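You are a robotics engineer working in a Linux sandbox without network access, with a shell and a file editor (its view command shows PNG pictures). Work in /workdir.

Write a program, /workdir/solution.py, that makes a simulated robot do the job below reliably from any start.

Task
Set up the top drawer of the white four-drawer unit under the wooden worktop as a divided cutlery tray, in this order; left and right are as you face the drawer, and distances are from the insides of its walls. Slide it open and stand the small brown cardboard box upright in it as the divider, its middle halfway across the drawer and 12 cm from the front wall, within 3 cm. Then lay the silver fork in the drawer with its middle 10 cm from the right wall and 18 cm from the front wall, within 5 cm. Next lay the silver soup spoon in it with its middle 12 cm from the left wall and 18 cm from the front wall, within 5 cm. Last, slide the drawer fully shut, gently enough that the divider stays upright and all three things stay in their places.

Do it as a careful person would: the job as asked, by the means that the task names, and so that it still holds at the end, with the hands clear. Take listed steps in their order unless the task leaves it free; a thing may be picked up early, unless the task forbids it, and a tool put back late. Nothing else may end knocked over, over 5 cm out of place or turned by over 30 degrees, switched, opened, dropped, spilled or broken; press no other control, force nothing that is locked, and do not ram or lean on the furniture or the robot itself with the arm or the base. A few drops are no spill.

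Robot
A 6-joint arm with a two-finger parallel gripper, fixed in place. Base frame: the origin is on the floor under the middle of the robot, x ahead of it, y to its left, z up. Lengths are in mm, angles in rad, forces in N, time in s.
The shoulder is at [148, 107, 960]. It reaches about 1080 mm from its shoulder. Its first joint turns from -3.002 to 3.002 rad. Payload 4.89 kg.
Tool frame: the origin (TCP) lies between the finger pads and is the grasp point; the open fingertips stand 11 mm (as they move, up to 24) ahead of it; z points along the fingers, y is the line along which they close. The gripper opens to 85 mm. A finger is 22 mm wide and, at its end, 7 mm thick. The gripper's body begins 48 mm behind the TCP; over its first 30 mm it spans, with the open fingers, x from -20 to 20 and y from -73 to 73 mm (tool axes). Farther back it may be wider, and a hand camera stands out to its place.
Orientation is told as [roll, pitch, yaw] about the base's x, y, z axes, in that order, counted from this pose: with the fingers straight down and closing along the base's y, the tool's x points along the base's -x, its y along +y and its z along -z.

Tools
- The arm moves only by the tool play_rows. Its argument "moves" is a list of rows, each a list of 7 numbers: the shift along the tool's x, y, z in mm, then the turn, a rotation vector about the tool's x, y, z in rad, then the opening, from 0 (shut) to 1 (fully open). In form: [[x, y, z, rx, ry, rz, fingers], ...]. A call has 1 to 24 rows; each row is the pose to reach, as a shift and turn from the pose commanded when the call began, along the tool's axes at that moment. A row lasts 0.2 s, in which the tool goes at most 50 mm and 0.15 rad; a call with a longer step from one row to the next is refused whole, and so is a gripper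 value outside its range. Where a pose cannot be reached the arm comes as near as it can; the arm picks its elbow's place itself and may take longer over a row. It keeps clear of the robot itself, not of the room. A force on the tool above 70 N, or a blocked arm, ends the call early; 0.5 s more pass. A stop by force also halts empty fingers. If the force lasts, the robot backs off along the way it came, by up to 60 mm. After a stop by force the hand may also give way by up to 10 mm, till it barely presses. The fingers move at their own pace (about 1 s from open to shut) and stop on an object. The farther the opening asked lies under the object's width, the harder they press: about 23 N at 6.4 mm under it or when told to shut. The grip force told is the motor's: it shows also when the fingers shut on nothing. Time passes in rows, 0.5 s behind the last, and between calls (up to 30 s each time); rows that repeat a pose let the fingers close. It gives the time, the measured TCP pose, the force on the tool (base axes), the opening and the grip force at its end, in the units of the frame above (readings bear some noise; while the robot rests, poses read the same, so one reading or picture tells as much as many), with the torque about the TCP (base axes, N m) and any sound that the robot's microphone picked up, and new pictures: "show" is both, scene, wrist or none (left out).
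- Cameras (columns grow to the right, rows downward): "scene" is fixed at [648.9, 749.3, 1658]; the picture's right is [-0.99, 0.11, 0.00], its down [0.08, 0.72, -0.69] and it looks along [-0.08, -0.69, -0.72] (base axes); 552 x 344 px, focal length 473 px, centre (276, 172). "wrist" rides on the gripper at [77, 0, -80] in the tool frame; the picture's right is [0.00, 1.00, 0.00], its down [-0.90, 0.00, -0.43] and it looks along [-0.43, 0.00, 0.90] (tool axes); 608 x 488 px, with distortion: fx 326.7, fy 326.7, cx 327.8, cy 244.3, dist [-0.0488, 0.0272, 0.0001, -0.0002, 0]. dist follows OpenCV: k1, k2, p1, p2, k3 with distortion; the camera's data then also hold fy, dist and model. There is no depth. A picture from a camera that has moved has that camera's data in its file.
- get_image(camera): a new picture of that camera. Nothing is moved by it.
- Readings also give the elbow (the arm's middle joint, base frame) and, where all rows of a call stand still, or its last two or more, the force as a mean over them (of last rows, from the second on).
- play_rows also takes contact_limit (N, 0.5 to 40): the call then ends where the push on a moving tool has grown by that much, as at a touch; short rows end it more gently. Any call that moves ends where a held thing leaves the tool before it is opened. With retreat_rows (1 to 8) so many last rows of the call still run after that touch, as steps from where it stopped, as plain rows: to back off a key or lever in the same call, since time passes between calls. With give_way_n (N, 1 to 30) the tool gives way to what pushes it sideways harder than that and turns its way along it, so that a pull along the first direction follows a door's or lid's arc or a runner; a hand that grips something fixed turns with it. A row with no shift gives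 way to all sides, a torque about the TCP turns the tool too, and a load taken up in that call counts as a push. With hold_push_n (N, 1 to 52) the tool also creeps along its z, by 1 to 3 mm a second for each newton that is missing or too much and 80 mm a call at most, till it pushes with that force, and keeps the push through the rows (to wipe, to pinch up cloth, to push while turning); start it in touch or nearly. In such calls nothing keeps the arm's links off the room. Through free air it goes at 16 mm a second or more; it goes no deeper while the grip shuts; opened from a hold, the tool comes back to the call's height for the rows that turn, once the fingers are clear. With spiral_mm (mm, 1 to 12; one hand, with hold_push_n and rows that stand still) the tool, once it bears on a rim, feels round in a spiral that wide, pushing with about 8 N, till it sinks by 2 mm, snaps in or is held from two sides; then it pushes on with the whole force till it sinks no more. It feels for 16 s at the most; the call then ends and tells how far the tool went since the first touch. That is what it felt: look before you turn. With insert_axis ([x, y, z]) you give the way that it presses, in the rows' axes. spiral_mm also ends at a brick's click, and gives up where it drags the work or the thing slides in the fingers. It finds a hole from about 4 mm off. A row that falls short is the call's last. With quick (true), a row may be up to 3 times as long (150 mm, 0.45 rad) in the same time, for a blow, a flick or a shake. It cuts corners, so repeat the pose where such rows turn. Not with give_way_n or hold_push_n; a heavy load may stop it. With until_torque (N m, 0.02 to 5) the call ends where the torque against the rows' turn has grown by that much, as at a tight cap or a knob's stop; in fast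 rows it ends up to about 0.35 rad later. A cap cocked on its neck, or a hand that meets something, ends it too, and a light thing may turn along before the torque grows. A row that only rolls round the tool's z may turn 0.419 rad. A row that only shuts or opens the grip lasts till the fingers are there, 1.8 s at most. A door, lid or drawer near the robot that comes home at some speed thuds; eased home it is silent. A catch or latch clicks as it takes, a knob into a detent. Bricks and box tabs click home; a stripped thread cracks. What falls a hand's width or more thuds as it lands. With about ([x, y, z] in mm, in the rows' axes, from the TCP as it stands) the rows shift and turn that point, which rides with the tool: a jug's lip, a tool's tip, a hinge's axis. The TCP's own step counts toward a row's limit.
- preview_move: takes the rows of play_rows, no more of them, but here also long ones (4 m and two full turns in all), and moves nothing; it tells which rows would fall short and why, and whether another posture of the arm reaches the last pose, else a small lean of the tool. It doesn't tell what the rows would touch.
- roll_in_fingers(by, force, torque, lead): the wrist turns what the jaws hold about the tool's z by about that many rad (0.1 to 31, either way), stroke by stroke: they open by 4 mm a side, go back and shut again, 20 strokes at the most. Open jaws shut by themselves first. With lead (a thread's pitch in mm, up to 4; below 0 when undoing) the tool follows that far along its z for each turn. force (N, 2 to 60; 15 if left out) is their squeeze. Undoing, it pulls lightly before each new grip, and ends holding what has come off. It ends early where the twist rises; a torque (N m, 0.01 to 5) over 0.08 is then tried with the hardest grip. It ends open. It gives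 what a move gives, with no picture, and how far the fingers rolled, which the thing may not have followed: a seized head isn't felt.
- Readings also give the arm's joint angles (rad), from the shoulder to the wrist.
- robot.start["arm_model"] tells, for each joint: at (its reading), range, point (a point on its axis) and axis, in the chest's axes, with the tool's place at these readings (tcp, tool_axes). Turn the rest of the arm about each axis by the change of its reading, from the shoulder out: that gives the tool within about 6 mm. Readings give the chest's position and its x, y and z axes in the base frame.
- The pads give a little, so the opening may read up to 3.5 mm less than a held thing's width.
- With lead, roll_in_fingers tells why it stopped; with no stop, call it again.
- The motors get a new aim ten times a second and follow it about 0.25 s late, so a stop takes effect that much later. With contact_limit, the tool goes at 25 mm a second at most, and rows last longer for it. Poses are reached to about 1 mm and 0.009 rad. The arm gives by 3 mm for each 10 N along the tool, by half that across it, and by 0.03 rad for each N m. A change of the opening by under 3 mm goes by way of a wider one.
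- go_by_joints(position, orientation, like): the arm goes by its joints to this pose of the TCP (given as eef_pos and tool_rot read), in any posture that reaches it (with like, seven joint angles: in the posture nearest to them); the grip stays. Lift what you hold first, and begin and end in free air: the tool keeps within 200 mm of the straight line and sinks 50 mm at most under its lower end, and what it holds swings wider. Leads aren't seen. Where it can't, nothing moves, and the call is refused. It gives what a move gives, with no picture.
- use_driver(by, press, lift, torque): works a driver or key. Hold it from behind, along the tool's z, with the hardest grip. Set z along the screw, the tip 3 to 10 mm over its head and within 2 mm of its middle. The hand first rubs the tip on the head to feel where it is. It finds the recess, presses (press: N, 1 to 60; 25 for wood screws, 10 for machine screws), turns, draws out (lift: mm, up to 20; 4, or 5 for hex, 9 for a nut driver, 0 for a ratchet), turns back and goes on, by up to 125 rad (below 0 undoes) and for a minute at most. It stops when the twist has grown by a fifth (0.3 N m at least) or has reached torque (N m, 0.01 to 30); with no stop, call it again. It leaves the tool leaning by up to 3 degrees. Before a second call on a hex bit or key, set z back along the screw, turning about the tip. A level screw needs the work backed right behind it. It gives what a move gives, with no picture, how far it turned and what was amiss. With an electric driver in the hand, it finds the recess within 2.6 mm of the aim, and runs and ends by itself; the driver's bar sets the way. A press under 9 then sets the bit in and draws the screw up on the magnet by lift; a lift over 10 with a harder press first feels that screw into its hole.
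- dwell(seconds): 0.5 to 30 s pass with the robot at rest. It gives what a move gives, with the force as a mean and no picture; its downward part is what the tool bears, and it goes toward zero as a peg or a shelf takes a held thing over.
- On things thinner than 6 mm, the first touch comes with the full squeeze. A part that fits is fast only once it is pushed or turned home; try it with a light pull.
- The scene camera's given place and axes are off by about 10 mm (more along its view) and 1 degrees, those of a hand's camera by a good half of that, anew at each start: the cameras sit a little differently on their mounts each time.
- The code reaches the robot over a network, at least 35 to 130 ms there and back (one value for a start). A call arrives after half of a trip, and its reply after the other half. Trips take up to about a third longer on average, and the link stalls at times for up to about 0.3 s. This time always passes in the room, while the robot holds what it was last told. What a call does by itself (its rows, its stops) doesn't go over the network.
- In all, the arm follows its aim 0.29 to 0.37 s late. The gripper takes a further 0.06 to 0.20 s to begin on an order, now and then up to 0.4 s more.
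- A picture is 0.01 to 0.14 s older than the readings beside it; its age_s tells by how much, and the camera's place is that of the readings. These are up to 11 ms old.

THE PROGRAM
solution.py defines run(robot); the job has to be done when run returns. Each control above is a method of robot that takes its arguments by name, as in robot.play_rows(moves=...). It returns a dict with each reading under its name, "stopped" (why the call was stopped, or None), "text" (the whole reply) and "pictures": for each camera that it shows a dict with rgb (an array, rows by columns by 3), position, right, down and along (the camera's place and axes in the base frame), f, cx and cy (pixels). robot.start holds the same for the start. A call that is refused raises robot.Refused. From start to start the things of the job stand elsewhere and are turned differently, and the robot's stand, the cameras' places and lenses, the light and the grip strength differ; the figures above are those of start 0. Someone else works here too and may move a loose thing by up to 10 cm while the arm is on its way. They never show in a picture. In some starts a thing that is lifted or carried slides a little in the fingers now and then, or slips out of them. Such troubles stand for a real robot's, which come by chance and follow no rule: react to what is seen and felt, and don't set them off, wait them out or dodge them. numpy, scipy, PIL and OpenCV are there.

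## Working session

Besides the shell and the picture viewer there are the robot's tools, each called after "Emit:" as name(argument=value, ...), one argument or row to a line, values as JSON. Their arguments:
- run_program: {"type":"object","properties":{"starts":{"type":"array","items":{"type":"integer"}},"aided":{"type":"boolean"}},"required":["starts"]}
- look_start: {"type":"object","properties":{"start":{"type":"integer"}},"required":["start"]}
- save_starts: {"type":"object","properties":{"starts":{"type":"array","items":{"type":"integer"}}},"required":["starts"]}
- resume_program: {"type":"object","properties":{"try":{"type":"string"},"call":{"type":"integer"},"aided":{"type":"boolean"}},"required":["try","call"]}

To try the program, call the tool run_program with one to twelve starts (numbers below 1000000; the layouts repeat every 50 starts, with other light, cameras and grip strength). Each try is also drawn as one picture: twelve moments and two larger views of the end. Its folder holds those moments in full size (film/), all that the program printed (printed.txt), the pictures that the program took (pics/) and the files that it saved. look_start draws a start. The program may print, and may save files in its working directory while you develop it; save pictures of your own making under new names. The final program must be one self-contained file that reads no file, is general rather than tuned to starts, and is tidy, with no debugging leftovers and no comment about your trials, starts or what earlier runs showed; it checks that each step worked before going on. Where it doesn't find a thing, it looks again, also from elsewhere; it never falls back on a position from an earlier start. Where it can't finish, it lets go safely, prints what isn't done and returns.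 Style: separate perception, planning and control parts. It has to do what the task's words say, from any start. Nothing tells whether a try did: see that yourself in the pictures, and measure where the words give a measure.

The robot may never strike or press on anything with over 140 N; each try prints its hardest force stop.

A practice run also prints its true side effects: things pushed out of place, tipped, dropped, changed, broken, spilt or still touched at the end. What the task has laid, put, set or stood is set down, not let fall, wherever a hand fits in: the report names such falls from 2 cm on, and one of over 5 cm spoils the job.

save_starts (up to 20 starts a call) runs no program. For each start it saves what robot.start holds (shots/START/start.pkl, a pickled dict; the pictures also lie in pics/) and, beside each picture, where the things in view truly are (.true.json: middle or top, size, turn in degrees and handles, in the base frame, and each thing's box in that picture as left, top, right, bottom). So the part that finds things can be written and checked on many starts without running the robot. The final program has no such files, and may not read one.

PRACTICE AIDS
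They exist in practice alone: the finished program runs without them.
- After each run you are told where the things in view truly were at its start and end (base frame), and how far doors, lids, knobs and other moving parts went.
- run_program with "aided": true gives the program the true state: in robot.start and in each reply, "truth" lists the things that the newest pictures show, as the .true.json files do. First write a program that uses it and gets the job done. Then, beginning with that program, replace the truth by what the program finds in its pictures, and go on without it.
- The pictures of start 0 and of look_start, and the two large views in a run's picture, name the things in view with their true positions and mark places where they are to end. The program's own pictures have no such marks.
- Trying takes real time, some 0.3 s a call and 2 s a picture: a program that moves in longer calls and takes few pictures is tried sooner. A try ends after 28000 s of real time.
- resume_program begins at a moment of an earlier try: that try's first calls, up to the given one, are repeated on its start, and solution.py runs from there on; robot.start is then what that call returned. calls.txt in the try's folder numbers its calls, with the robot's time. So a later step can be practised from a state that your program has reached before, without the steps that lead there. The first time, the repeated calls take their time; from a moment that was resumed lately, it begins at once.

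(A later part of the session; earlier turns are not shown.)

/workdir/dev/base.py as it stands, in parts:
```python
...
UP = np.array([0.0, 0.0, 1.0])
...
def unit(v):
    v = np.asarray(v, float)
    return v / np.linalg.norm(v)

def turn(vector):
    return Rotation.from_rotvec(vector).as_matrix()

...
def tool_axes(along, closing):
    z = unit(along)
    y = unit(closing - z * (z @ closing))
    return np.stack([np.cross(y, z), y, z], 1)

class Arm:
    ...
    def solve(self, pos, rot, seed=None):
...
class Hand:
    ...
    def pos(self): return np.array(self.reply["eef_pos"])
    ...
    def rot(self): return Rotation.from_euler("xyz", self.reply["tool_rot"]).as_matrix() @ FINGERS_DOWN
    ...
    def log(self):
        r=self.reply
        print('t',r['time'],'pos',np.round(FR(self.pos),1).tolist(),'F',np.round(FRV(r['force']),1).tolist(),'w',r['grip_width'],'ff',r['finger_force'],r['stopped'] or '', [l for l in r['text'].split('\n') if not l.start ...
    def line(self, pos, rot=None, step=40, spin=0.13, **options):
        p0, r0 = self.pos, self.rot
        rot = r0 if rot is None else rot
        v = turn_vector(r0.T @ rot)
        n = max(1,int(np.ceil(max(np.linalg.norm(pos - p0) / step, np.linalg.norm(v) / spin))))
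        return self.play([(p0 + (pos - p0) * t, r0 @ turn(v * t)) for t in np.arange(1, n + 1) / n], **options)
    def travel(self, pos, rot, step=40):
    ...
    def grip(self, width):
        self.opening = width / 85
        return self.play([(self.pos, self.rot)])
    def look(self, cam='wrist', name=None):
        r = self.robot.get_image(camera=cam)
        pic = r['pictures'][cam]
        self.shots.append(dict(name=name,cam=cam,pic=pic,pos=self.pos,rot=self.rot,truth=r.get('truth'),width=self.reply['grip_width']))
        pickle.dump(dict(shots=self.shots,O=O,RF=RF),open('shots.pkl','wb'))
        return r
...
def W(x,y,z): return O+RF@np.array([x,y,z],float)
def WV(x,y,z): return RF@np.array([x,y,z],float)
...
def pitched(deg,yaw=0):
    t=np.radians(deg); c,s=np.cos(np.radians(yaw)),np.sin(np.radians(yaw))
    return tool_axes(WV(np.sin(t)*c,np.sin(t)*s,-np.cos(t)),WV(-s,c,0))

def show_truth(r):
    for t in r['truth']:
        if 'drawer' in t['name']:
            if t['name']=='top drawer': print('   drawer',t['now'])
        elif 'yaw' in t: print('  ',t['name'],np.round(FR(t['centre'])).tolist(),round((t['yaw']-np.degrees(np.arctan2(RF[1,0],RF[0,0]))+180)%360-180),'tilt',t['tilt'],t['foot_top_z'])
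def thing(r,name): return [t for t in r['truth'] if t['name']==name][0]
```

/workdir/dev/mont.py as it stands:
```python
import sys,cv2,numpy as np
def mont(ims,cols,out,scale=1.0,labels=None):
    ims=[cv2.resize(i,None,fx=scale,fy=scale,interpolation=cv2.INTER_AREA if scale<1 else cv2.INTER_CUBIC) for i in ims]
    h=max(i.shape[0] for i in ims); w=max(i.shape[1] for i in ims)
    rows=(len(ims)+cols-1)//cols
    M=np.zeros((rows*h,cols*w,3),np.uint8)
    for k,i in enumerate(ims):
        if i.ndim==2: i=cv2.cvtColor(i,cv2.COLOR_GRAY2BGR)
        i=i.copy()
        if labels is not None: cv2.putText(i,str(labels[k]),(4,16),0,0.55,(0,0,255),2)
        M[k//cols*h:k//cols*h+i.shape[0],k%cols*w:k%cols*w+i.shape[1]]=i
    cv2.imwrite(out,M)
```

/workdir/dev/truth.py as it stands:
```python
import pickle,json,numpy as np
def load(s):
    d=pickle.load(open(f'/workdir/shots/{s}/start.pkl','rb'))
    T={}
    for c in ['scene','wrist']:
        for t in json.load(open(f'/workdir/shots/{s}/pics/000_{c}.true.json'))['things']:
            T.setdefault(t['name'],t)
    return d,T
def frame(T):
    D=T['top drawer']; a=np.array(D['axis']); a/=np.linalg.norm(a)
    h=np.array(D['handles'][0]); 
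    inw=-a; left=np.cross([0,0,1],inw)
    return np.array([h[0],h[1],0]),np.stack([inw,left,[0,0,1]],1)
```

Emit:
resume_program(
  try="runs/005_start1",
  call=32,
  aided=true,
)

```text
start 1: the program ran to its end; ended at 133 s after 55 calls; force stops 0; side effects: none; picture: runs/006_start1/film.png
truly, at the start (base frame, mm): top drawer middle [946.0, -393.0, 778.0], slid to 0.0 (shut 0.0, open 475.0); stock cube box middle [714.0, -389.0, 946.0], turned -135.0 degrees; fork middle [752.0, -279.0, 921.0], turned 53.0 degrees; soup spoon middle [750.0, -455.0, 919.0], turned -124.0 degrees
truly, at the end (base frame, mm): top drawer middle [700.0, -147.0, 778.0], slid to 348.3 (shut 0.0, open 475.0); stock cube box middle [714.0, -389.0, 946.0], turned -135.0 degrees; top drawer inside top [746.0, -194.0, 760.0], turned -135.0 degrees; fork middle [752.0, -279.0, 921.0], turned 53.0 degrees; soup spoon middle [750.0, -455.0, 919.0], turned -124.0 degrees; kettle switch middle [1086.0, -389.0, 948.0], turned to 0.0 degrees (shut 0.0, open 14.0); kettle middle [1171.0, -441.0, 1024.0], turned -135.0 degrees; kettle base middle [1194.0, -418.0, 921.0], turned -135.0 degrees; magenta pot cloth middle [1196.0, 93.0, 856.0], its own corners [[1182.0, 247.0, 855.0], [1044.0, 99.0, 854.0], [1218.0, -49.0, 854.0], [1346.0, 77.0, 858.0]], 89% lying open
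truly, parts that move: top drawer slides from 0 (shut) to 475 (open) mm: 0 at the start, 0 to 348.5 on the way, 348.3 at the end; kettle switch turns from 0 (shut) to 14 (open) degrees: 0 at the start, 0 to 0 on the way, 0 at the end; second drawer slides from 0 (shut) to 475 (open) mm: 0 at the start, 0 to 0 on the way, 0 at the end; third drawer slides from 0 (shut) to 475 (open) mm: 0 at the start, 0 to 0 on the way, 0 at the end
t 112.9 pos [60.4, 151.3, 1001.8] F [-0.8, 0.2, 0.0] w 12.1 ff 0.1  
t 114.1 pos [60.1, 150.0, 944.7] F [0.3, -0.3, -0.2] w 12.1 ff 0.1  
t 115.5 pos [60.3, 149.6, 934.4] F [0.4, -0.1, 0.2] w 12.1 ff 0.0 stopped in row 1: the force on the tool changed by as much as was asked; the commanded pose now lies on the row's line, as far along as the tool got ["stopped in row 1: the force on the tool changed by as much as was asked; the commanded pose now lies on the row's line, as far along as the tool got"]
t 116.5 pos [60.5, 149.7, 960.0] F [0.4, 0.6, -0.5] w 12.1 ff 0.1  
t 117.8 pos [60.4, 149.6, 960.0] F [0.5, 0.4, -0.2] w 24.6 ff 0.0  
t 118.8 pos [60.6, 149.5, 945.4] F [0.1, -0.1, -0.3] w 24.6 ff 0.1  
t 120.3 pos [59.7, 149.1, 934.1] F [-0.5, -1.1, 1.0] w 24.6 ff 0.2 stopped in row 1: the force on the tool changed by as much as was asked; the commanded pose now lies on the row's line, as far along as the tool got ["stopped in row 1: the force on the tool changed by as much as was asked; the commanded pose now lies on the row's line, as far along as the tool got"]
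t 121.2 pos [59.8, 150.5, 959.7] F [-0.1, 0.3, 0.5] w 24.6 ff 0.0  
t 122.6 pos [59.8, 150.5, 959.8] F [-1.2, 0.4, 0.5] w 44.7 ff 0.0  
t 123.6 pos [60.1, 149.8, 944.7] F [-0.1, -0.5, 1.0] w 44.7 ff 0.1  
t 125.2 pos [60.0, 149.8, 931.6] F [-0.6, -0.7, -0.5] w 44.7 ff 0.0 stopped in row 1: the force on the tool changed by as much as was asked; the commanded pose now lies on the row's line, as far along as the tool got ["stopped in row 1: the force on the tool changed by as much as was asked; the commanded pose now lies on the row's line, as far along as the tool got"]
t 126.1 pos [60.9, 150.4, 959.7] F [-0.0, 0.4, 0.5] w 44.7 ff 0.0  
t 127.7 pos [60.9, 150.3, 959.8] F [0.3, 0.1, -1.1] w 84.8 ff 0.1  
t 128.7 pos [59.7, 149.6, 945.5] F [0.2, 0.6, 1.1] w 84.8 ff 0.0  
t 130.8 pos [60.9, 150.5, 920.8] F [0.6, 0.4, 0.3] w 85.5 ff 0.4 stopped in row 2: the force on the tool changed by as much as was asked; the commanded pose now lies on the row's line, as far along as the tool got ["stopped in row 2: the force on the tool changed by as much as was asked; the commanded pose now lies on the row's line, as far along as the tool got"]
t 131.7 pos [59.5, 150.7, 960.7] F [-0.6, 0.1, 0.3] w 84.7 ff 0.0  
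t 133.0 pos [56.7, 148.1, 1018.0] F [0.5, -0.8, 0.0] w 84.7 ff 0.0  ['out of reach, approached as far as the arm can: row 2 (row 2: joint 3 at its end (1 is at the shoulder); short by 13.0 mm and 0.0 rad)']
```

```bash
cd /workdir; cut -c1-110 runs/006_start1/printed.txt | head -40; python3 -c "
import sys,glob; sys.path.insert(0,'dev')
from mont import *
F=sorted(glob.glob('runs/006_start1/pics/*.png')); print(F)
F=[f for f in F if int(f.split('/')[-1][:3])>37]
mont([cv2.imread(f) for f in F],4,'view/a.png',0.8,[f.split('/')[-1] for f in F])
import pickle
D=pickle.load(open('runs/006_start1/shots.pkl','rb'))
print([t for t in D['shots'][-1]['truth'] if 'inside' in t['name']])
"
```

```text
dict_keys(['stopped', 'text', 'time', 'eef_pos', 'tool_rot', 'force', 'moment', 'grip_width', 'finger_force', 
t 45.0 pos [-68.3, -0.6, 1049.3] F [0.5, -0.1, -0.5] w 50.1 ff 0.1  
t 46.6 pos [-80.8, 0.6, 901.2] F [-0.4, 0.6, -0.2] w 50.1 ff 0.0  
t 49.1 pos [-82.5, 0.6, 861.8] F [-0.8, -0.1, 0.6] w 50.1 ff 0.0  
t 50.8 pos [-82.3, 0.5, 861.9] F [1.4, -0.4, -0.9] w 18.0 ff 20.2  
t 53.9 pos [-301.1, 0.4, 861.8] F [3.4, -0.7, 1.9] w 18.0 ff 19.7  
   drawer 348.4
   fork [27.0, -57.0, 921.0] 98 tilt 0 [910.0, 932.0]
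t 56.1 pos [-301.2, 0.3, 861.8] F [0.2, 0.4, -0.1] w 50.1 ff 0.0  
t 57.5 pos [-303.7, 0.2, 980.2] F [-0.3, 0.1, 1.5] w 50.1 ff 0.1  
t 61.1 pos [-148.3, 0.1, 1100.8] F [0.3, -0.1, -0.2] w 50.1 ff 0.0  
t 62.6 pos [-148.3, 0.1, 1100.7] F [-0.1, -0.4, 0.2] w 84.8 ff 0.1  
t 66.4 pos [-150.1, -0.2, 1099.5] F [0.7, -0.6, 0.0] w 84.8 ff 0.1  
t 72.1 pos [-149.2, -0.5, 1100.1] F [-0.4, 0.1, 0.5] w 84.8 ff 0.1  
t 73.4 pos [-151.3, 0.4, 1100.0] F [0.6, -0.8, -0.4] w 84.8 ff 0.0  
t 77.2 pos [-119.1, -0.8, 1099.0] F [0.1, 0.1, 0.2] w 84.8 ff 0.1  
t 79.5 pos [-119.3, -1.0, 1099.3] F [-1.1, -0.8, 0.9] w 0.0 ff 16.2  
t 81.6 pos [-162.2, 0.5, 899.1] F [1.3, 0.3, 0.4] w 0.0 ff 16.5  
t 82.9 pos [-158.4, 1.9, 791.5] F [-0.4, -0.4, -0.2] w 0.0 ff 16.0  
t 84.3 pos [-157.9, 1.6, 783.2] F [-0.5, 0.6, 0.9] w 0.0 ff 15.9 stopped in row 1: the force on the tool chang
t 85.6 pos [-157.6, 1.1, 803.4] F [0.5, 0.5, -0.5] w 0.0 ff 16.4  
t 86.9 pos [-159.6, 100.4, 803.4] F [-0.4, 1.0, -0.2] w 0.0 ff 16.2  
t 91.5 pos [-160.3, 187.5, 804.8] F [-0.1, 0.4, -0.5] w 0.0 ff 16.4 stopped in row 3: the force on the tool ch
t 94.7 pos [-161.8, -103.3, 802.0] F [0.2, 0.1, -0.1] w 0.0 ff 16.3  
t 99.0 pos [-161.0, -186.2, 802.7] F [-0.2, 0.8, 0.3] w 0.0 ff 16.0 stopped in row 3: the force on the tool ch
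t 101.6 pos [-158.6, 3.4, 802.3] F [1.0, -0.6, -0.8] w 0.0 ff 16.4  
t 103.4 pos [-160.3, 0.2, 1001.2] F [0.6, 0.3, 0.0] w 0.0 ff 15.9  
t 105.8 pos [59.4, 149.9, 999.9] F [-0.4, -0.4, -0.1] w 0.0 ff 16.6  
t 109.5 pos [58.7, 150.3, 933.7] F [0.1, 0.4, 0.5] w 0.0 ff 16.2 stopped in row 3: the force on the tool chang
t 110.7 pos [61.2, 151.5, 1002.0] F [-0.6, -0.7, -0.6] w 0.0 ff 16.5  
t 112.9 pos [60.4, 151.3, 1001.8] F [-0.8, 0.2, 0.0] w 12.1 ff 0.1  
t 114.1 pos [60.1, 150.0, 944.7] F [0.3, -0.3, -0.2] w 12.1 ff 0.1  
t 115.5 pos [60.3, 149.6, 934.4] F [0.4, -0.1, 0.2] w 12.1 ff 0.0 stopped in row 1: the force on the tool chan
t 116.5 pos [60.5, 149.7, 960.0] F [0.4, 0.6, -0.5] w 12.1 ff 0.1  
t 117.8 pos [60.4, 149.6, 960.0] F [0.5, 0.4, -0.2] w 24.6 ff 0.0  
t 118.8 pos [60.6, 149.5, 945.4] F [0.1, -0.1, -0.3] w 24.6 ff 0.1  
t 120.3 pos [59.7, 149.1, 934.1] F [-0.5, -1.1, 1.0] w 24.6 ff 0.2 stopped in row 1: the force on the tool cha
t 121.2 pos [59.8, 150.5, 959.7] F [-0.1, 0.3, 0.5] w 24.6 ff 0.0  
t 122.6 pos [59.8, 150.5, 959.8] F [-1.2, 0.4, 0.5] w 44.7 ff 0.0  
t 123.6 pos [60.1, 149.8, 944.7] F [-0.1, -0.5, 1.0] w 44.7 ff 0.1  
['runs/006_start1/pics/039_wrist.png', 'runs/006_start1/pics/043_wrist.png', 'runs/006_start1/pics/045_scene.png', 'runs/006_start1/pics/047_wrist.png', 'runs/006_start1/pics/049_wrist.png', 'runs/006_start1/pics/050_scene.png', 'runs/006_start1/pics/056_wrist.png', 'runs/006_start1/pics/059_wrist.png', 'runs/006_start1/pics/063_wrist.png', 'runs/006_start1/pics/066_wrist.png', 'runs/006_start1/pics/072_wrist.png', 'runs/006_start1/pics/073_scene.png']
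[{'name': 'top drawer inside', 'top': [746.0, -193.0, 760.0], 'size': [448.0, 486.0], 'yaw': -135.0}]
```

View /workdir/view/a.png

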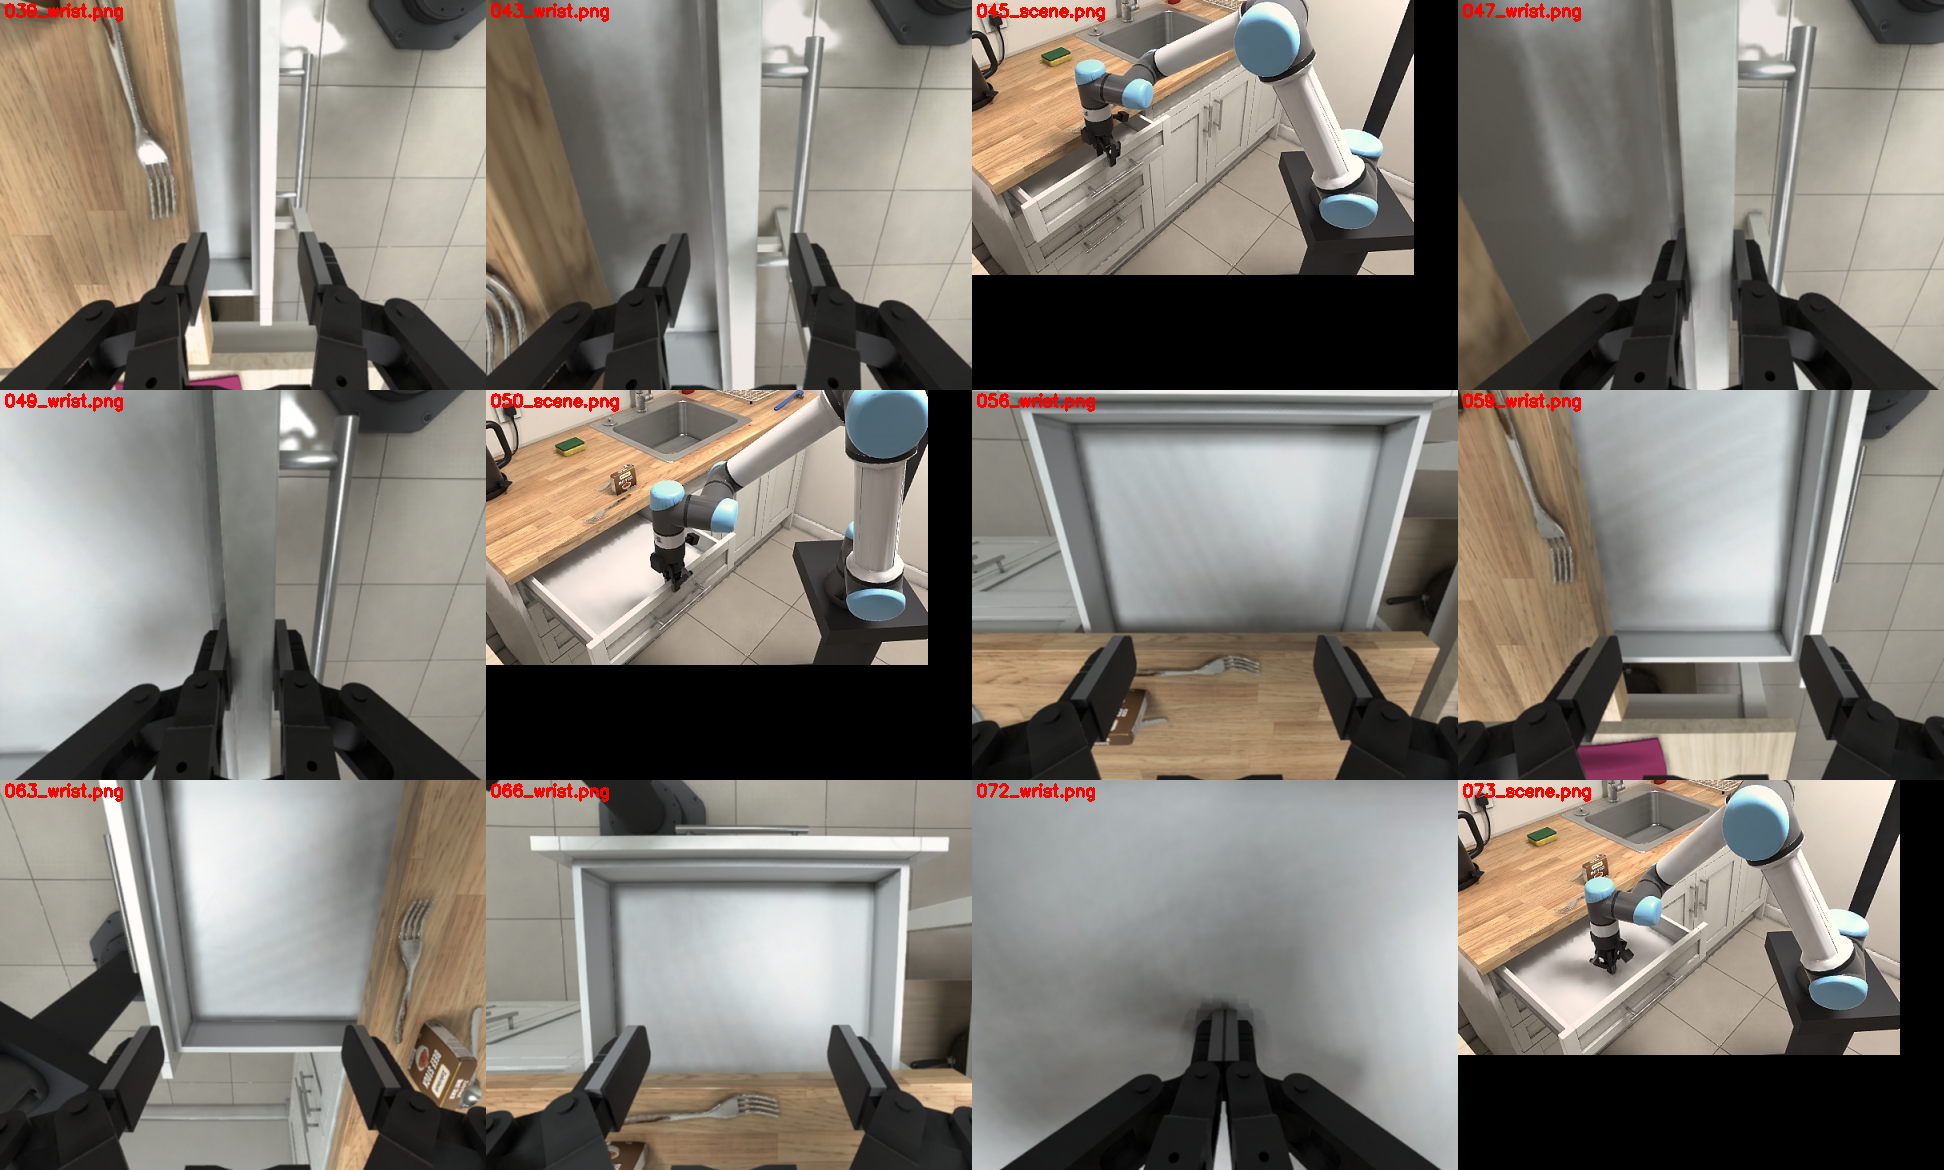

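```bash
cd /workdir
tail -3 runs/006_start1/calls.txt; cat > dev/exp3.py <<'E'
def run(robot):
    global O,RF
    a=unit([1,-1,0]); O=np.array([773,-220,0.]); RF=np.stack([a,np.cross(UP,a),UP],1)
    h=Hand(robot); D=348.3
    h.travel(W(50,-100,1120),pitched(10)); r=h.look()
    for name,tx,ty in (('stock cube box',120,0),('fork',180,-124),('soup spoon',180,104)):
        t=thing(r,name); c=np.array(t['centre']); u=np.array([np.cos(np.radians(t['yaw'])),np.sin(np.radians(t['yaw'])),0])
        box='box' in name
        g=c+UP*19 if box else np.array([*t['handles'][0][:2],935.5])
        opts=[(abs(q[5]),i,R) for i,R in enumerate([tool_axes(-UP,s*np.cross(UP,u)) for s in (1,-1)]) for q in [h.arm.solve(g,R)] if q is not None]
        R=min(opts)[2]
        h.travel(np.array([g[0],g[1],1040]),R); h.grip(55 if box else 35); h.look()
        h.line(g+UP*(0 if box else 10))
        if not box:
            h.line(g-UP*6,contact_limit=3); h.line(h.pos+UP*1.0)
        h.look(); h.grip(0); show_truth(h.look()); h.look('scene')
        off=h.rot.T@(c-h.pos); zg=h.pos[2]
        h.line(h.pos+UP*40,step=15); show_truth(h.look())
        Rp=pitched(0); tgt=W(67.5+tx-D,ty,0)-Rp@off; tgt[2]=zg+40
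        h.travel(tgt-WV(20,0,0),Rp,step=30); show_truth(h.look())
        h.line(np.array([tgt[0],tgt[1],zg-150+20])-WV(20,0,0))
        h.line(np.array([tgt[0],tgt[1],zg-150+12]))
        h.line(h.pos-UP*20,contact_limit=2.5); show_truth(h.look())
        h.grip(50 if box else 30); show_truth(h.look())
        h.line(h.pos+UP*200); show_truth(h.look())
    h.travel(W(-120,0,1100),pitched(-20,0)); h.grip(85); show_truth(h.look())
E
cat dev/base.py dev/exp3.py > solution.py
```

```text
85 130.8 s play_rows
86 131.7 s play_rows
87 133.0 s play_rows
```

Emit:
resume_program(
  try="runs/006_start1",
  call=87,
  aided=true,
)

```text
start 1: the program ran to its end; ended at 209 s after 69 calls; force stops 0; side effects: none; picture: runs/007_start1/film.png
truly, at the start (base frame, mm): top drawer middle [946.0, -393.0, 778.0], slid to 0.0 (shut 0.0, open 475.0); stock cube box middle [714.0, -389.0, 946.0], turned -135.0 degrees; fork middle [752.0, -279.0, 921.0], turned 53.0 degrees; soup spoon middle [750.0, -455.0, 919.0], turned -124.0 degrees
truly, at the end (base frame, mm): top drawer middle [700.0, -147.0, 778.0], slid to 348.3 (shut 0.0, open 475.0); stock cube box middle [657.0, -106.0, 795.0], turned 135.0 degrees; top drawer inside top [746.0, -194.0, 760.0], turned -135.0 degrees; fork middle [614.0, -237.0, 770.0], turned -45.0 degrees; soup spoon middle [776.0, -75.0, 769.0], turned -45.0 degrees
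truly, parts that move: top drawer slides from 0 (shut) to 475 (open) mm: 0 at the start, 0 to 348.5 on the way, 348.3 at the end; kettle switch turns from 0 (shut) to 14 (open) degrees: 0 at the start, 0 to 0 on the way, 0 at the end; second drawer slides from 0 (shut) to 475 (open) mm: 0 at the start, 0 to 0 on the way, 0 at the end
0]
   fork [-100.0, -124.0, 770.0] 0 tilt 0 [759.0, 781.0]
   soup spoon [150.0, -182.0, 919.0] -79 tilt 0 [910.0, 929.0]
   kettle [438.0, 125.0, 1024.0] -90 tilt 0 [926.0, 1122.0]
   kettle base [438.0, 158.0, 921.0] -90 tilt 0 [910.0, 933.0]
t 193.5 pos [144.7, -159.9, 975.7] F [-0.2, -0.4, -0.3] w 9.5 ff 20.1  
   drawer 348.3
   stock cube box [-163.0, -1.0, 795.0] -180 tilt 0 [759.0, 831.0]
   fork [-100.0, -124.0, 770.0] 0 tilt 0 [759.0, 781.0]
   soup spoon [149.0, -183.0, 960.0] -79 tilt 0 [951.0, 969.0]
   kettle [438.0, 125.0, 1024.0] -90 tilt 0 [926.0, 1122.0]
   kettle base [438.0, 158.0, 921.0] -90 tilt 0 [910.0, 933.0]
t 197.3 pos [-145.5, 104.8, 975.6] F [0.3, 0.3, 0.3] w 9.5 ff 19.4  
   drawer 348.3
   stock cube box [-163.0, -1.0, 795.0] -180 tilt 0 [759.0, 831.0]
   fork [-100.0, -124.0, 770.0] 0 tilt 0 [759.0, 781.0]
   soup spoon [-122.0, 105.0, 958.0] 0 tilt 4 [943.0, 973.0]
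t 199.4 pos [-143.0, 103.2, 805.7] F [-0.0, 0.4, 0.0] w 9.5 ff 19.8  
t 200.3 pos [-124.5, 103.8, 797.0] F [0.3, 0.1, -0.3] w 9.5 ff 19.8  
t 201.9 pos [-123.9, 103.9, 784.5] F [0.6, 0.6, 0.0] w 9.5 ff 20.7 stopped in row 1: the force on the tool changed by as much as was asked; the commanded pose now lies on the row's line, as far along as the tool got ["stopped in row 1: the force on the tool changed by as much as was asked; the commanded pose now lies on the row's line, as far along as the tool got"]
   drawer 348.3
   stock cube box [-163.0, -1.0, 795.0] -180 tilt 0 [759.0, 831.0]
   fork [-100.0, -124.0, 770.0] 0 tilt 0 [759.0, 781.0]
   soup spoon [-101.0, 104.0, 769.0] 0 tilt 1 [759.0, 778.0]
t 203.4 pos [-123.9, 103.9, 784.5] F [-0.8, 0.6, -0.2] w 29.9 ff 0.1  
   drawer 348.3
   stock cube box [-163.0, -1.0, 795.0] -180 tilt 0 [759.0, 831.0]
   fork [-100.0, -124.0, 770.0] 0 tilt 0 [759.0, 781.0]
   soup spoon [-100.0, 105.0, 769.0] 0 tilt 0 [759.0, 778.0]
t 205.3 pos [-125.9, 103.7, 983.3] F [-0.1, -0.7, 0.1] w 29.9 ff 0.1  
   drawer 348.3
   stock cube box [-163.0, -1.0, 795.0] -180 tilt 0 [759.0, 831.0]
   fork [-100.0, -124.0, 770.0] 0 tilt 0 [759.0, 781.0]
   soup spoon [-100.0, 105.0, 769.0] 0 tilt 0 [759.0, 778.0]
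t 207.1 pos [-118.9, 1.3, 1099.5] F [0.1, 0.0, 1.1] w 29.9 ff 0.1  
t 208.8 pos [-119.4, 1.1, 1099.7] F [-0.4, 0.4, -0.1] w 84.8 ff 0.1  
   drawer 348.3
   stock cube box [-163.0, -1.0, 795.0] -180 tilt 0 [759.0, 831.0]
   fork [-100.0, -124.0, 770.0] 0 tilt 0 [759.0, 781.0]
   soup spoon [-100.0, 105.0, 769.0] 0 tilt 0 [759.0, 778.0]
```

```bash
cd /workdir; sed -i "s/r\['stopped'\] or '', \[/(r['stopped'] or '')[:40], [/; s/'pictures','mean f'/'pictures','mean f','stopped'/; s/elif 'yaw' in t:/elif 'yaw' in t and 'kettle' not in t['name']:/" dev/base.py; grep -v -e kettle -e drawer runs/007_start1/printed.txt | cut -c1-90 | awk '/^t/{print;next} !s[$0]++' | head -60; python3 -c "
import sys,glob; sys.path.insert(0,'dev')
from mont import *
F=sorted(glob.glob('runs/007_start1/pics/*wrist.png'))
F=[f for f in F if int(f.split('/')[-1][:3])>95]
print(len(F))
F=F[-25:]
F=[F[i] for i in (0,2,3,5,8,9,10,11,12,13,16,17,18,19,20,24)]
mont([cv2.imread(f) for f in F],4,'view/a.png',0.75,[f.split('/')[-1] for f in F])
"
```

```text
t 135.3 pos [48.5, -100.1, 1117.8] F [0.6, -0.3, -0.6] w 84.6 ff 0.0  
t 139.0 pos [80.1, -161.3, 1039.6] F [0.4, -0.4, -0.8] w 84.6 ff 0.0  
t 140.4 pos [80.1, -161.3, 1039.5] F [0.6, -0.4, 0.5] w 54.7 ff 0.0  
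t 141.7 pos [77.2, -161.2, 965.5] F [0.1, -0.2, 0.1] w 54.7 ff 0.0  
t 143.3 pos [77.6, -161.4, 965.6] F [0.1, -0.6, 0.1] w 23.5 ff 19.7  
   stock cube box [77.0, -162.0, 946.0] -90 tilt 0 [910.0, 982.0]
   fork [27.0, -57.0, 921.0] 98 tilt 0 [910.0, 932.0]
   soup spoon [150.0, -182.0, 919.0] -79 tilt 0 [910.0, 928.0]
t 145.0 pos [78.2, -160.8, 1004.4] F [0.2, 0.4, -1.0] w 23.5 ff 19.8  
   stock cube box [78.0, -161.0, 979.0] -90 tilt 0 [943.0, 1016.0]
t 148.7 pos [-179.2, 0.3, 1006.5] F [0.1, 1.0, -0.4] w 23.5 ff 19.3  
   stock cube box [-180.0, 0.0, 981.0] -180 tilt 0 [945.0, 1018.0]
t 150.8 pos [-183.2, 1.3, 836.6] F [-0.4, 0.1, -1.2] w 23.5 ff 19.8  
t 151.7 pos [-162.6, -0.9, 827.0] F [0.7, -0.3, -0.3] w 23.5 ff 19.5  
t 153.1 pos [-162.3, -1.5, 820.6] F [0.6, 1.2, 0.0] w 23.5 ff 19.9 stopped in row 1: the f
   stock cube box [-163.0, -1.0, 796.0] -180 tilt 0 [759.0, 832.0]
t 154.8 pos [-162.4, -1.4, 820.6] F [0.0, 0.7, -0.2] w 50.0 ff 0.0  
   stock cube box [-163.0, -1.0, 795.0] -180 tilt 0 [759.0, 831.0]
t 156.7 pos [-159.7, -1.4, 1023.1] F [0.3, -1.7, 0.2] w 50.0 ff 0.1  
t 160.6 pos [29.4, -86.5, 1037.1] F [-0.7, -0.1, -0.3] w 50.0 ff 0.0  
t 162.0 pos [29.3, -86.5, 1037.2] F [1.1, 0.1, 0.0] w 35.1 ff 0.2  
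t 163.5 pos [30.5, -82.9, 947.9] F [0.6, -0.8, 0.8] w 34.8 ff 0.2  
t 165.1 pos [29.8, -83.9, 933.2] F [-0.9, 0.2, 0.1] w 34.8 ff 0.0 stopped in row 1: the fo
t 166.1 pos [30.0, -83.9, 933.3] F [-0.1, -0.1, 0.5] w 34.8 ff 0.1  
t 167.8 pos [30.3, -83.6, 934.4] F [0.6, 0.0, 3.2] w 9.5 ff 20.4  
   fork [26.0, -57.0, 921.0] 98 tilt 0 [910.0, 932.0]
t 169.5 pos [30.8, -83.1, 973.9] F [0.8, 0.5, -0.8] w 9.5 ff 20.0  
   fork [27.0, -57.0, 960.0] 98 tilt 0 [949.0, 971.0]
t 173.5 pos [-148.5, -124.2, 973.0] F [0.4, 0.2, -1.0] w 9.5 ff 19.8  
   fork [-122.0, -124.0, 960.0] 0 tilt 0 [949.0, 971.0]
t 175.4 pos [-148.2, -122.2, 801.3] F [0.8, -0.4, -0.1] w 9.5 ff 20.2  
t 176.4 pos [-127.7, -124.7, 797.7] F [0.4, 0.1, -0.9] w 9.5 ff 19.4  
t 178.1 pos [-127.6, -124.1, 783.8] F [-0.5, 0.9, 0.9] w 9.5 ff 19.9 stopped in row 1: the
   fork [-100.0, -124.0, 770.0] 0 tilt 0 [759.0, 781.0]
t 179.6 pos [-127.6, -124.1, 783.8] F [0.4, 0.6, -0.2] w 29.9 ff 0.1  
t 181.5 pos [-128.1, -123.3, 984.6] F [0.3, -0.1, 0.3] w 29.9 ff 0.1  
t 185.0 pos [146.1, -161.5, 1039.8] F [-0.9, 0.2, 0.0] w 29.9 ff 0.0  
t 186.2 pos [146.2, -161.1, 1040.5] F [-0.1, -0.1, -0.1] w 34.8 ff 0.0  
t 187.7 pos [146.2, -159.0, 942.7] F [0.8, -0.8, 0.1] w 34.8 ff 0.1  
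t 189.2 pos [144.7, -158.7, 933.3] F [0.3, 0.6, 0.0] w 34.8 ff 0.1 stopped in row 1: the f
t 190.1 pos [144.7, -158.7, 935.2] F [-0.1, 0.4, -0.4] w 34.8 ff 0.1  
t 191.8 pos [145.4, -159.7, 935.2] F [0.4, 0.4, 0.4] w 9.6 ff 19.6  
   soup spoon [150.0, -182.0, 919.0] -79 tilt 0 [910.0, 929.0]
t 193.5 pos [144.7, -159.9, 975.7] F [-0.2, -0.4, -0.3] w 9.5 ff 20.1  
   soup spoon [149.0, -183.0, 960.0] -79 tilt 0 [951.0, 969.0]
t 197.3 pos [-145.5, 104.8, 975.6] F [0.3, 0.3, 0.3] w 9.5 ff 19.4  
   soup spoon [-122.0, 105.0, 958.0] 0 tilt 4 [943.0, 973.0]
t 199.4 pos [-143.0, 103.2, 805.7] F [-0.0, 0.4, 0.0] w 9.5 ff 19.8  
t 200.3 pos [-124.5, 103.8, 797.0] F [0.3, 0.1, -0.3] w 9.5 ff 19.8  
t 201.9 pos [-123.9, 103.9, 784.5] F [0.6, 0.6, 0.0] w 9.5 ff 20.7 stopped in row 1: the f
   soup spoon [-101.0, 104.0, 769.0] 0 tilt 1 [759.0, 778.0]
t 203.4 pos [-123.9, 103.9, 784.5] F [-0.8, 0.6, -0.2] w 29.9 ff 0.1  
   soup spoon [-100.0, 105.0, 769.0] 0 tilt 0 [759.0, 778.0]
t 205.3 pos [-125.9, 103.7, 983.3] F [-0.1, -0.7, 0.1] w 29.9 ff 0.1  
t 207.1 pos [-118.9, 1.3, 1099.5] F [0.1, 0.0, 1.1] w 29.9 ff 0.1  
t 208.8 pos [-119.4, 1.1, 1099.7] F [-0.4, 0.4, -0.1] w 84.8 ff 0.1  
26
```

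View /workdir/view/a.png

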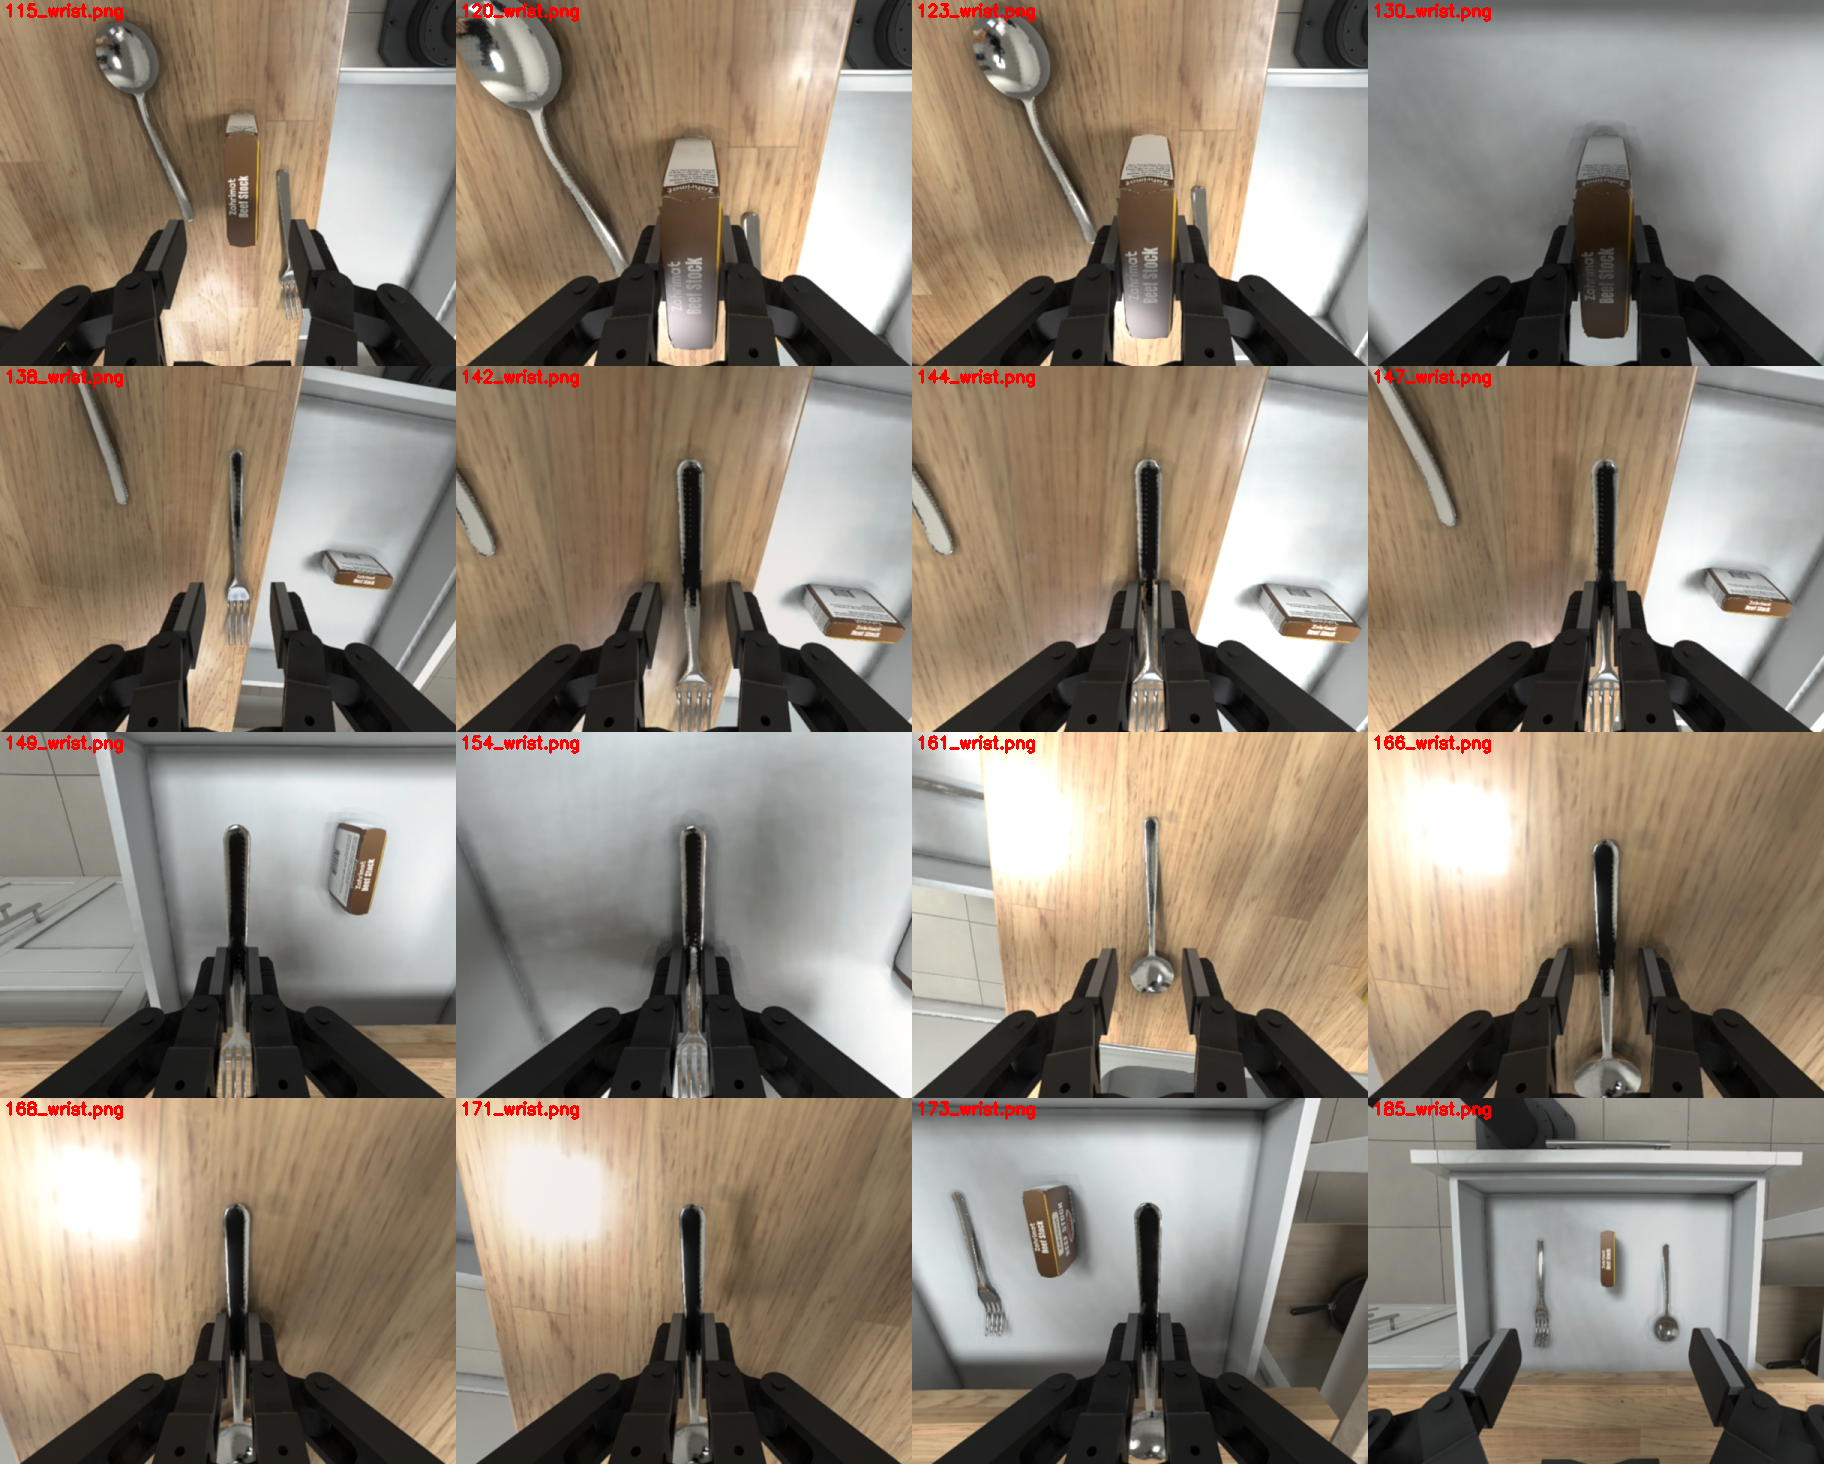

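```bash
cd /workdir; tail -1 runs/007_start1/calls.txt; cat > dev/exp4.py <<'E'
def run(robot):
    global O,RF
    a=unit([1,-1,0]); O=np.array([773,-220,0.]); RF=np.stack([a,np.cross(UP,a),UP],1)
    h=Hand(robot)
    h.grip(25)
    def probe(th,mode):
        yaw=20
        R=pitched(th,yaw)
        if mode=='flip': R=R@turn([0,0,np.pi])
        if mode=='roll': R=R@turn([0,0,np.pi/2])
        p=W(170,-80,1000)
        q=h.arm.solve(p,R); q2=h.arm.solve(p-UP*70,R)
        if q is None or q2 is None: print('no',th,mode); return
        h.travel(p,R); h.line(p-UP*35); h.line(p-UP*90,contact_limit=3)
        t=np.radians(th); ex=24*np.cos(t)+(11 if mode!='roll' else 19.5)*np.sin(t)
        print('PROBE',th,mode,round(h.pos[2]-910,1),'expected',round(ex,1),np.round(h.joints,2))
        if th>=45: h.look('scene')
        h.line(p+UP*40)
    for th in (20,30,35,40,45,50): probe(th,'low')
    for th in (45,35,20): probe(th,'roll')
    for th in (30,40,45,50,55): probe(th,'flip')
    h.look()
E
cat dev/base.py dev/exp4.py > solution.py
```

```text
156 209.0 s get_image
```

Emit:
resume_program(
  try="runs/007_start1",
  call=156,
  aided=true,
)

```text
start 1: the program ran to its end; ended at 297 s after 64 calls; force stops 0; side effects: none; picture: runs/008_start1/film.png
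truly, at the start (base frame, mm): top drawer middle [946.0, -393.0, 778.0], slid to 0.0 (shut 0.0, open 475.0); stock cube box middle [714.0, -389.0, 946.0], turned -135.0 degrees; fork middle [752.0, -279.0, 921.0], turned 53.0 degrees; soup spoon middle [750.0, -455.0, 919.0], turned -124.0 degrees
truly, at the end (base frame, mm): top drawer middle [700.0, -147.0, 778.0], slid to 348.3 (shut 0.0, open 475.0); stock cube box middle [658.0, -106.0, 795.0], turned 135.0 degrees; top drawer inside top [746.0, -194.0, 760.0], turned -135.0 degrees; fork middle [561.0, -183.0, 770.0], turned -45.0 degrees; soup spoon middle [750.0, -455.0, 919.0], turned -124.0 degrees; kettle switch middle [1086.0, -389.0, 948.0], turned to 0.0 degrees (shut 0.0, open 14.0); sponge middle [947.0, -679.0, 926.0]; kettle middle [1171.0, -441.0, 1024.0], turned -135.0 degrees; kettle base middle [1194.0, -418.0, 921.0], turned -135.0 degrees; second drawer middle [946.0, -393.0, 635.0], slid to 0.0 (shut 0.0, open 475.0); kettle plug middle [1144.0, -705.0, 1070.0], turned -135.0 degrees; kettle cord middle [1189.0, -617.0, 938.0]
truly, parts that move: top drawer slides from 0 (shut) to 475 (open) mm: 0 at the start, 0 to 348.3 on the way, 348.3 at the end; kettle switch turns from 0 (shut) to 14 (open) degrees: 0 at the start, 0 to 0 on the way, 0 at the end; second drawer slides from 0 (shut) to 475 (open) mm: 0 at the start, 0 to 0 on the way, 0 at the end
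: the force on the tool  
PROBE 35 roll 29.8 expected 30.8 [-0.66  0.76  1.3   2.66  1.44  1.38]
t 259.7 pos [171.8, -78.8, 1040.0] F [0.3, -0.1, -0.7] w 25.6 ff 0.1  
t 261.1 pos [169.6, -80.0, 1001.7] F [0.5, -0.2, -0.3] w 25.6 ff 0.1  
t 262.0 pos [169.0, -81.5, 964.8] F [0.9, 0.1, -0.7] w 25.6 ff 0.1  
t 264.1 pos [169.7, -79.6, 938.5] F [-0.1, 0.3, 1.6] w 25.3 ff 0.0 stopped in row 2: the force on the tool  
PROBE 20 roll 28.5 expected 29.2 [-0.65  0.82  1.06  2.23  1.5   1.37]
t 265.5 pos [169.8, -80.6, 1040.3] F [-0.4, -0.1, -0.3] w 25.5 ff 0.1  
t 269.0 pos [170.5, -78.4, 999.4] F [0.1, -0.1, 0.6] w 25.5 ff 0.0  
t 270.0 pos [169.4, -80.9, 965.7] F [-0.2, 0.5, -0.1] w 25.5 ff 0.0  
t 272.2 pos [168.9, -79.8, 936.0] F [-0.0, 1.0, 0.0] w 25.5 ff 0.0 stopped in row 2: the force on the tool  
PROBE 30 flip 26.0 expected 26.3 [-0.66  0.78  1.23  2.51  1.46  2.95]
t 273.6 pos [169.1, -79.5, 1041.0] F [0.5, 0.5, 0.5] w 25.5 ff 0.0  
t 274.8 pos [171.9, -80.8, 999.8] F [0.4, -0.2, -0.1] w 25.5 ff 0.1  
t 275.7 pos [168.8, -78.8, 966.0] F [1.0, 1.1, 0.9] w 25.5 ff 0.0  
t 278.0 pos [170.1, -80.3, 935.3] F [-0.6, 0.2, 0.7] w 25.5 ff 0.0 stopped in row 2: the force on the tool  
PROBE 40 flip 25.3 expected 25.5 [-0.67  0.77  1.37  2.82  1.42  2.96]
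t 279.4 pos [171.3, -81.3, 1037.4] F [0.7, 0.1, 0.2] w 25.5 ff 0.0  
t 280.3 pos [169.6, -79.8, 1001.7] F [0.2, 0.4, 0.0] w 25.5 ff 0.1  
t 281.3 pos [170.4, -78.8, 964.5] F [0.1, 0.1, 0.4] w 25.5 ff 0.0  
t 283.5 pos [170.5, -80.5, 934.5] F [0.2, 0.5, 1.2] w 25.5 ff 0.2 stopped in row 2: the force on the tool  
PROBE 45 flip 24.5 expected 24.7 [-0.67  0.78  1.41  2.96  1.4   2.97]
t 285.0 pos [169.6, -79.1, 1041.8] F [0.1, 0.1, 0.0] w 25.5 ff 0.1  
t 286.2 pos [168.9, -80.3, 997.9] F [0.8, -0.9, -0.4] w 25.5 ff 0.1  
t 287.1 pos [169.6, -79.6, 965.6] F [1.2, -0.5, 0.0] w 25.5 ff 0.1  
t 289.5 pos [169.4, -79.3, 933.8] F [-0.1, -0.1, 0.9] w 25.5 ff 0.0 stopped in row 2: the force on the tool  
PROBE 50 flip 23.8 expected 23.9 [-0.68  0.79  1.46  3.11  1.39  2.98]
t 291.0 pos [169.4, -81.0, 1041.4] F [0.5, -0.4, 1.6] w 25.5 ff 0.1  
t 292.3 pos [171.7, -80.9, 999.3] F [-0.6, 0.2, -0.2] w 25.5 ff 0.1  
t 293.3 pos [171.7, -80.5, 964.5] F [-1.4, 0.3, -0.4] w 25.5 ff 0.1  
t 295.6 pos [170.0, -79.9, 932.7] F [0.4, -1.1, 0.3] w 25.5 ff 0.0 stopped in row 2: the force on the tool  
PROBE 55 flip 22.7 expected 22.8 [-0.68  0.82  1.48  3.26  1.37  3.  ]
t 297.1 pos [169.3, -77.9, 1039.9] F [1.4, -0.7, 0.0] w 25.5 ff 0.0
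```

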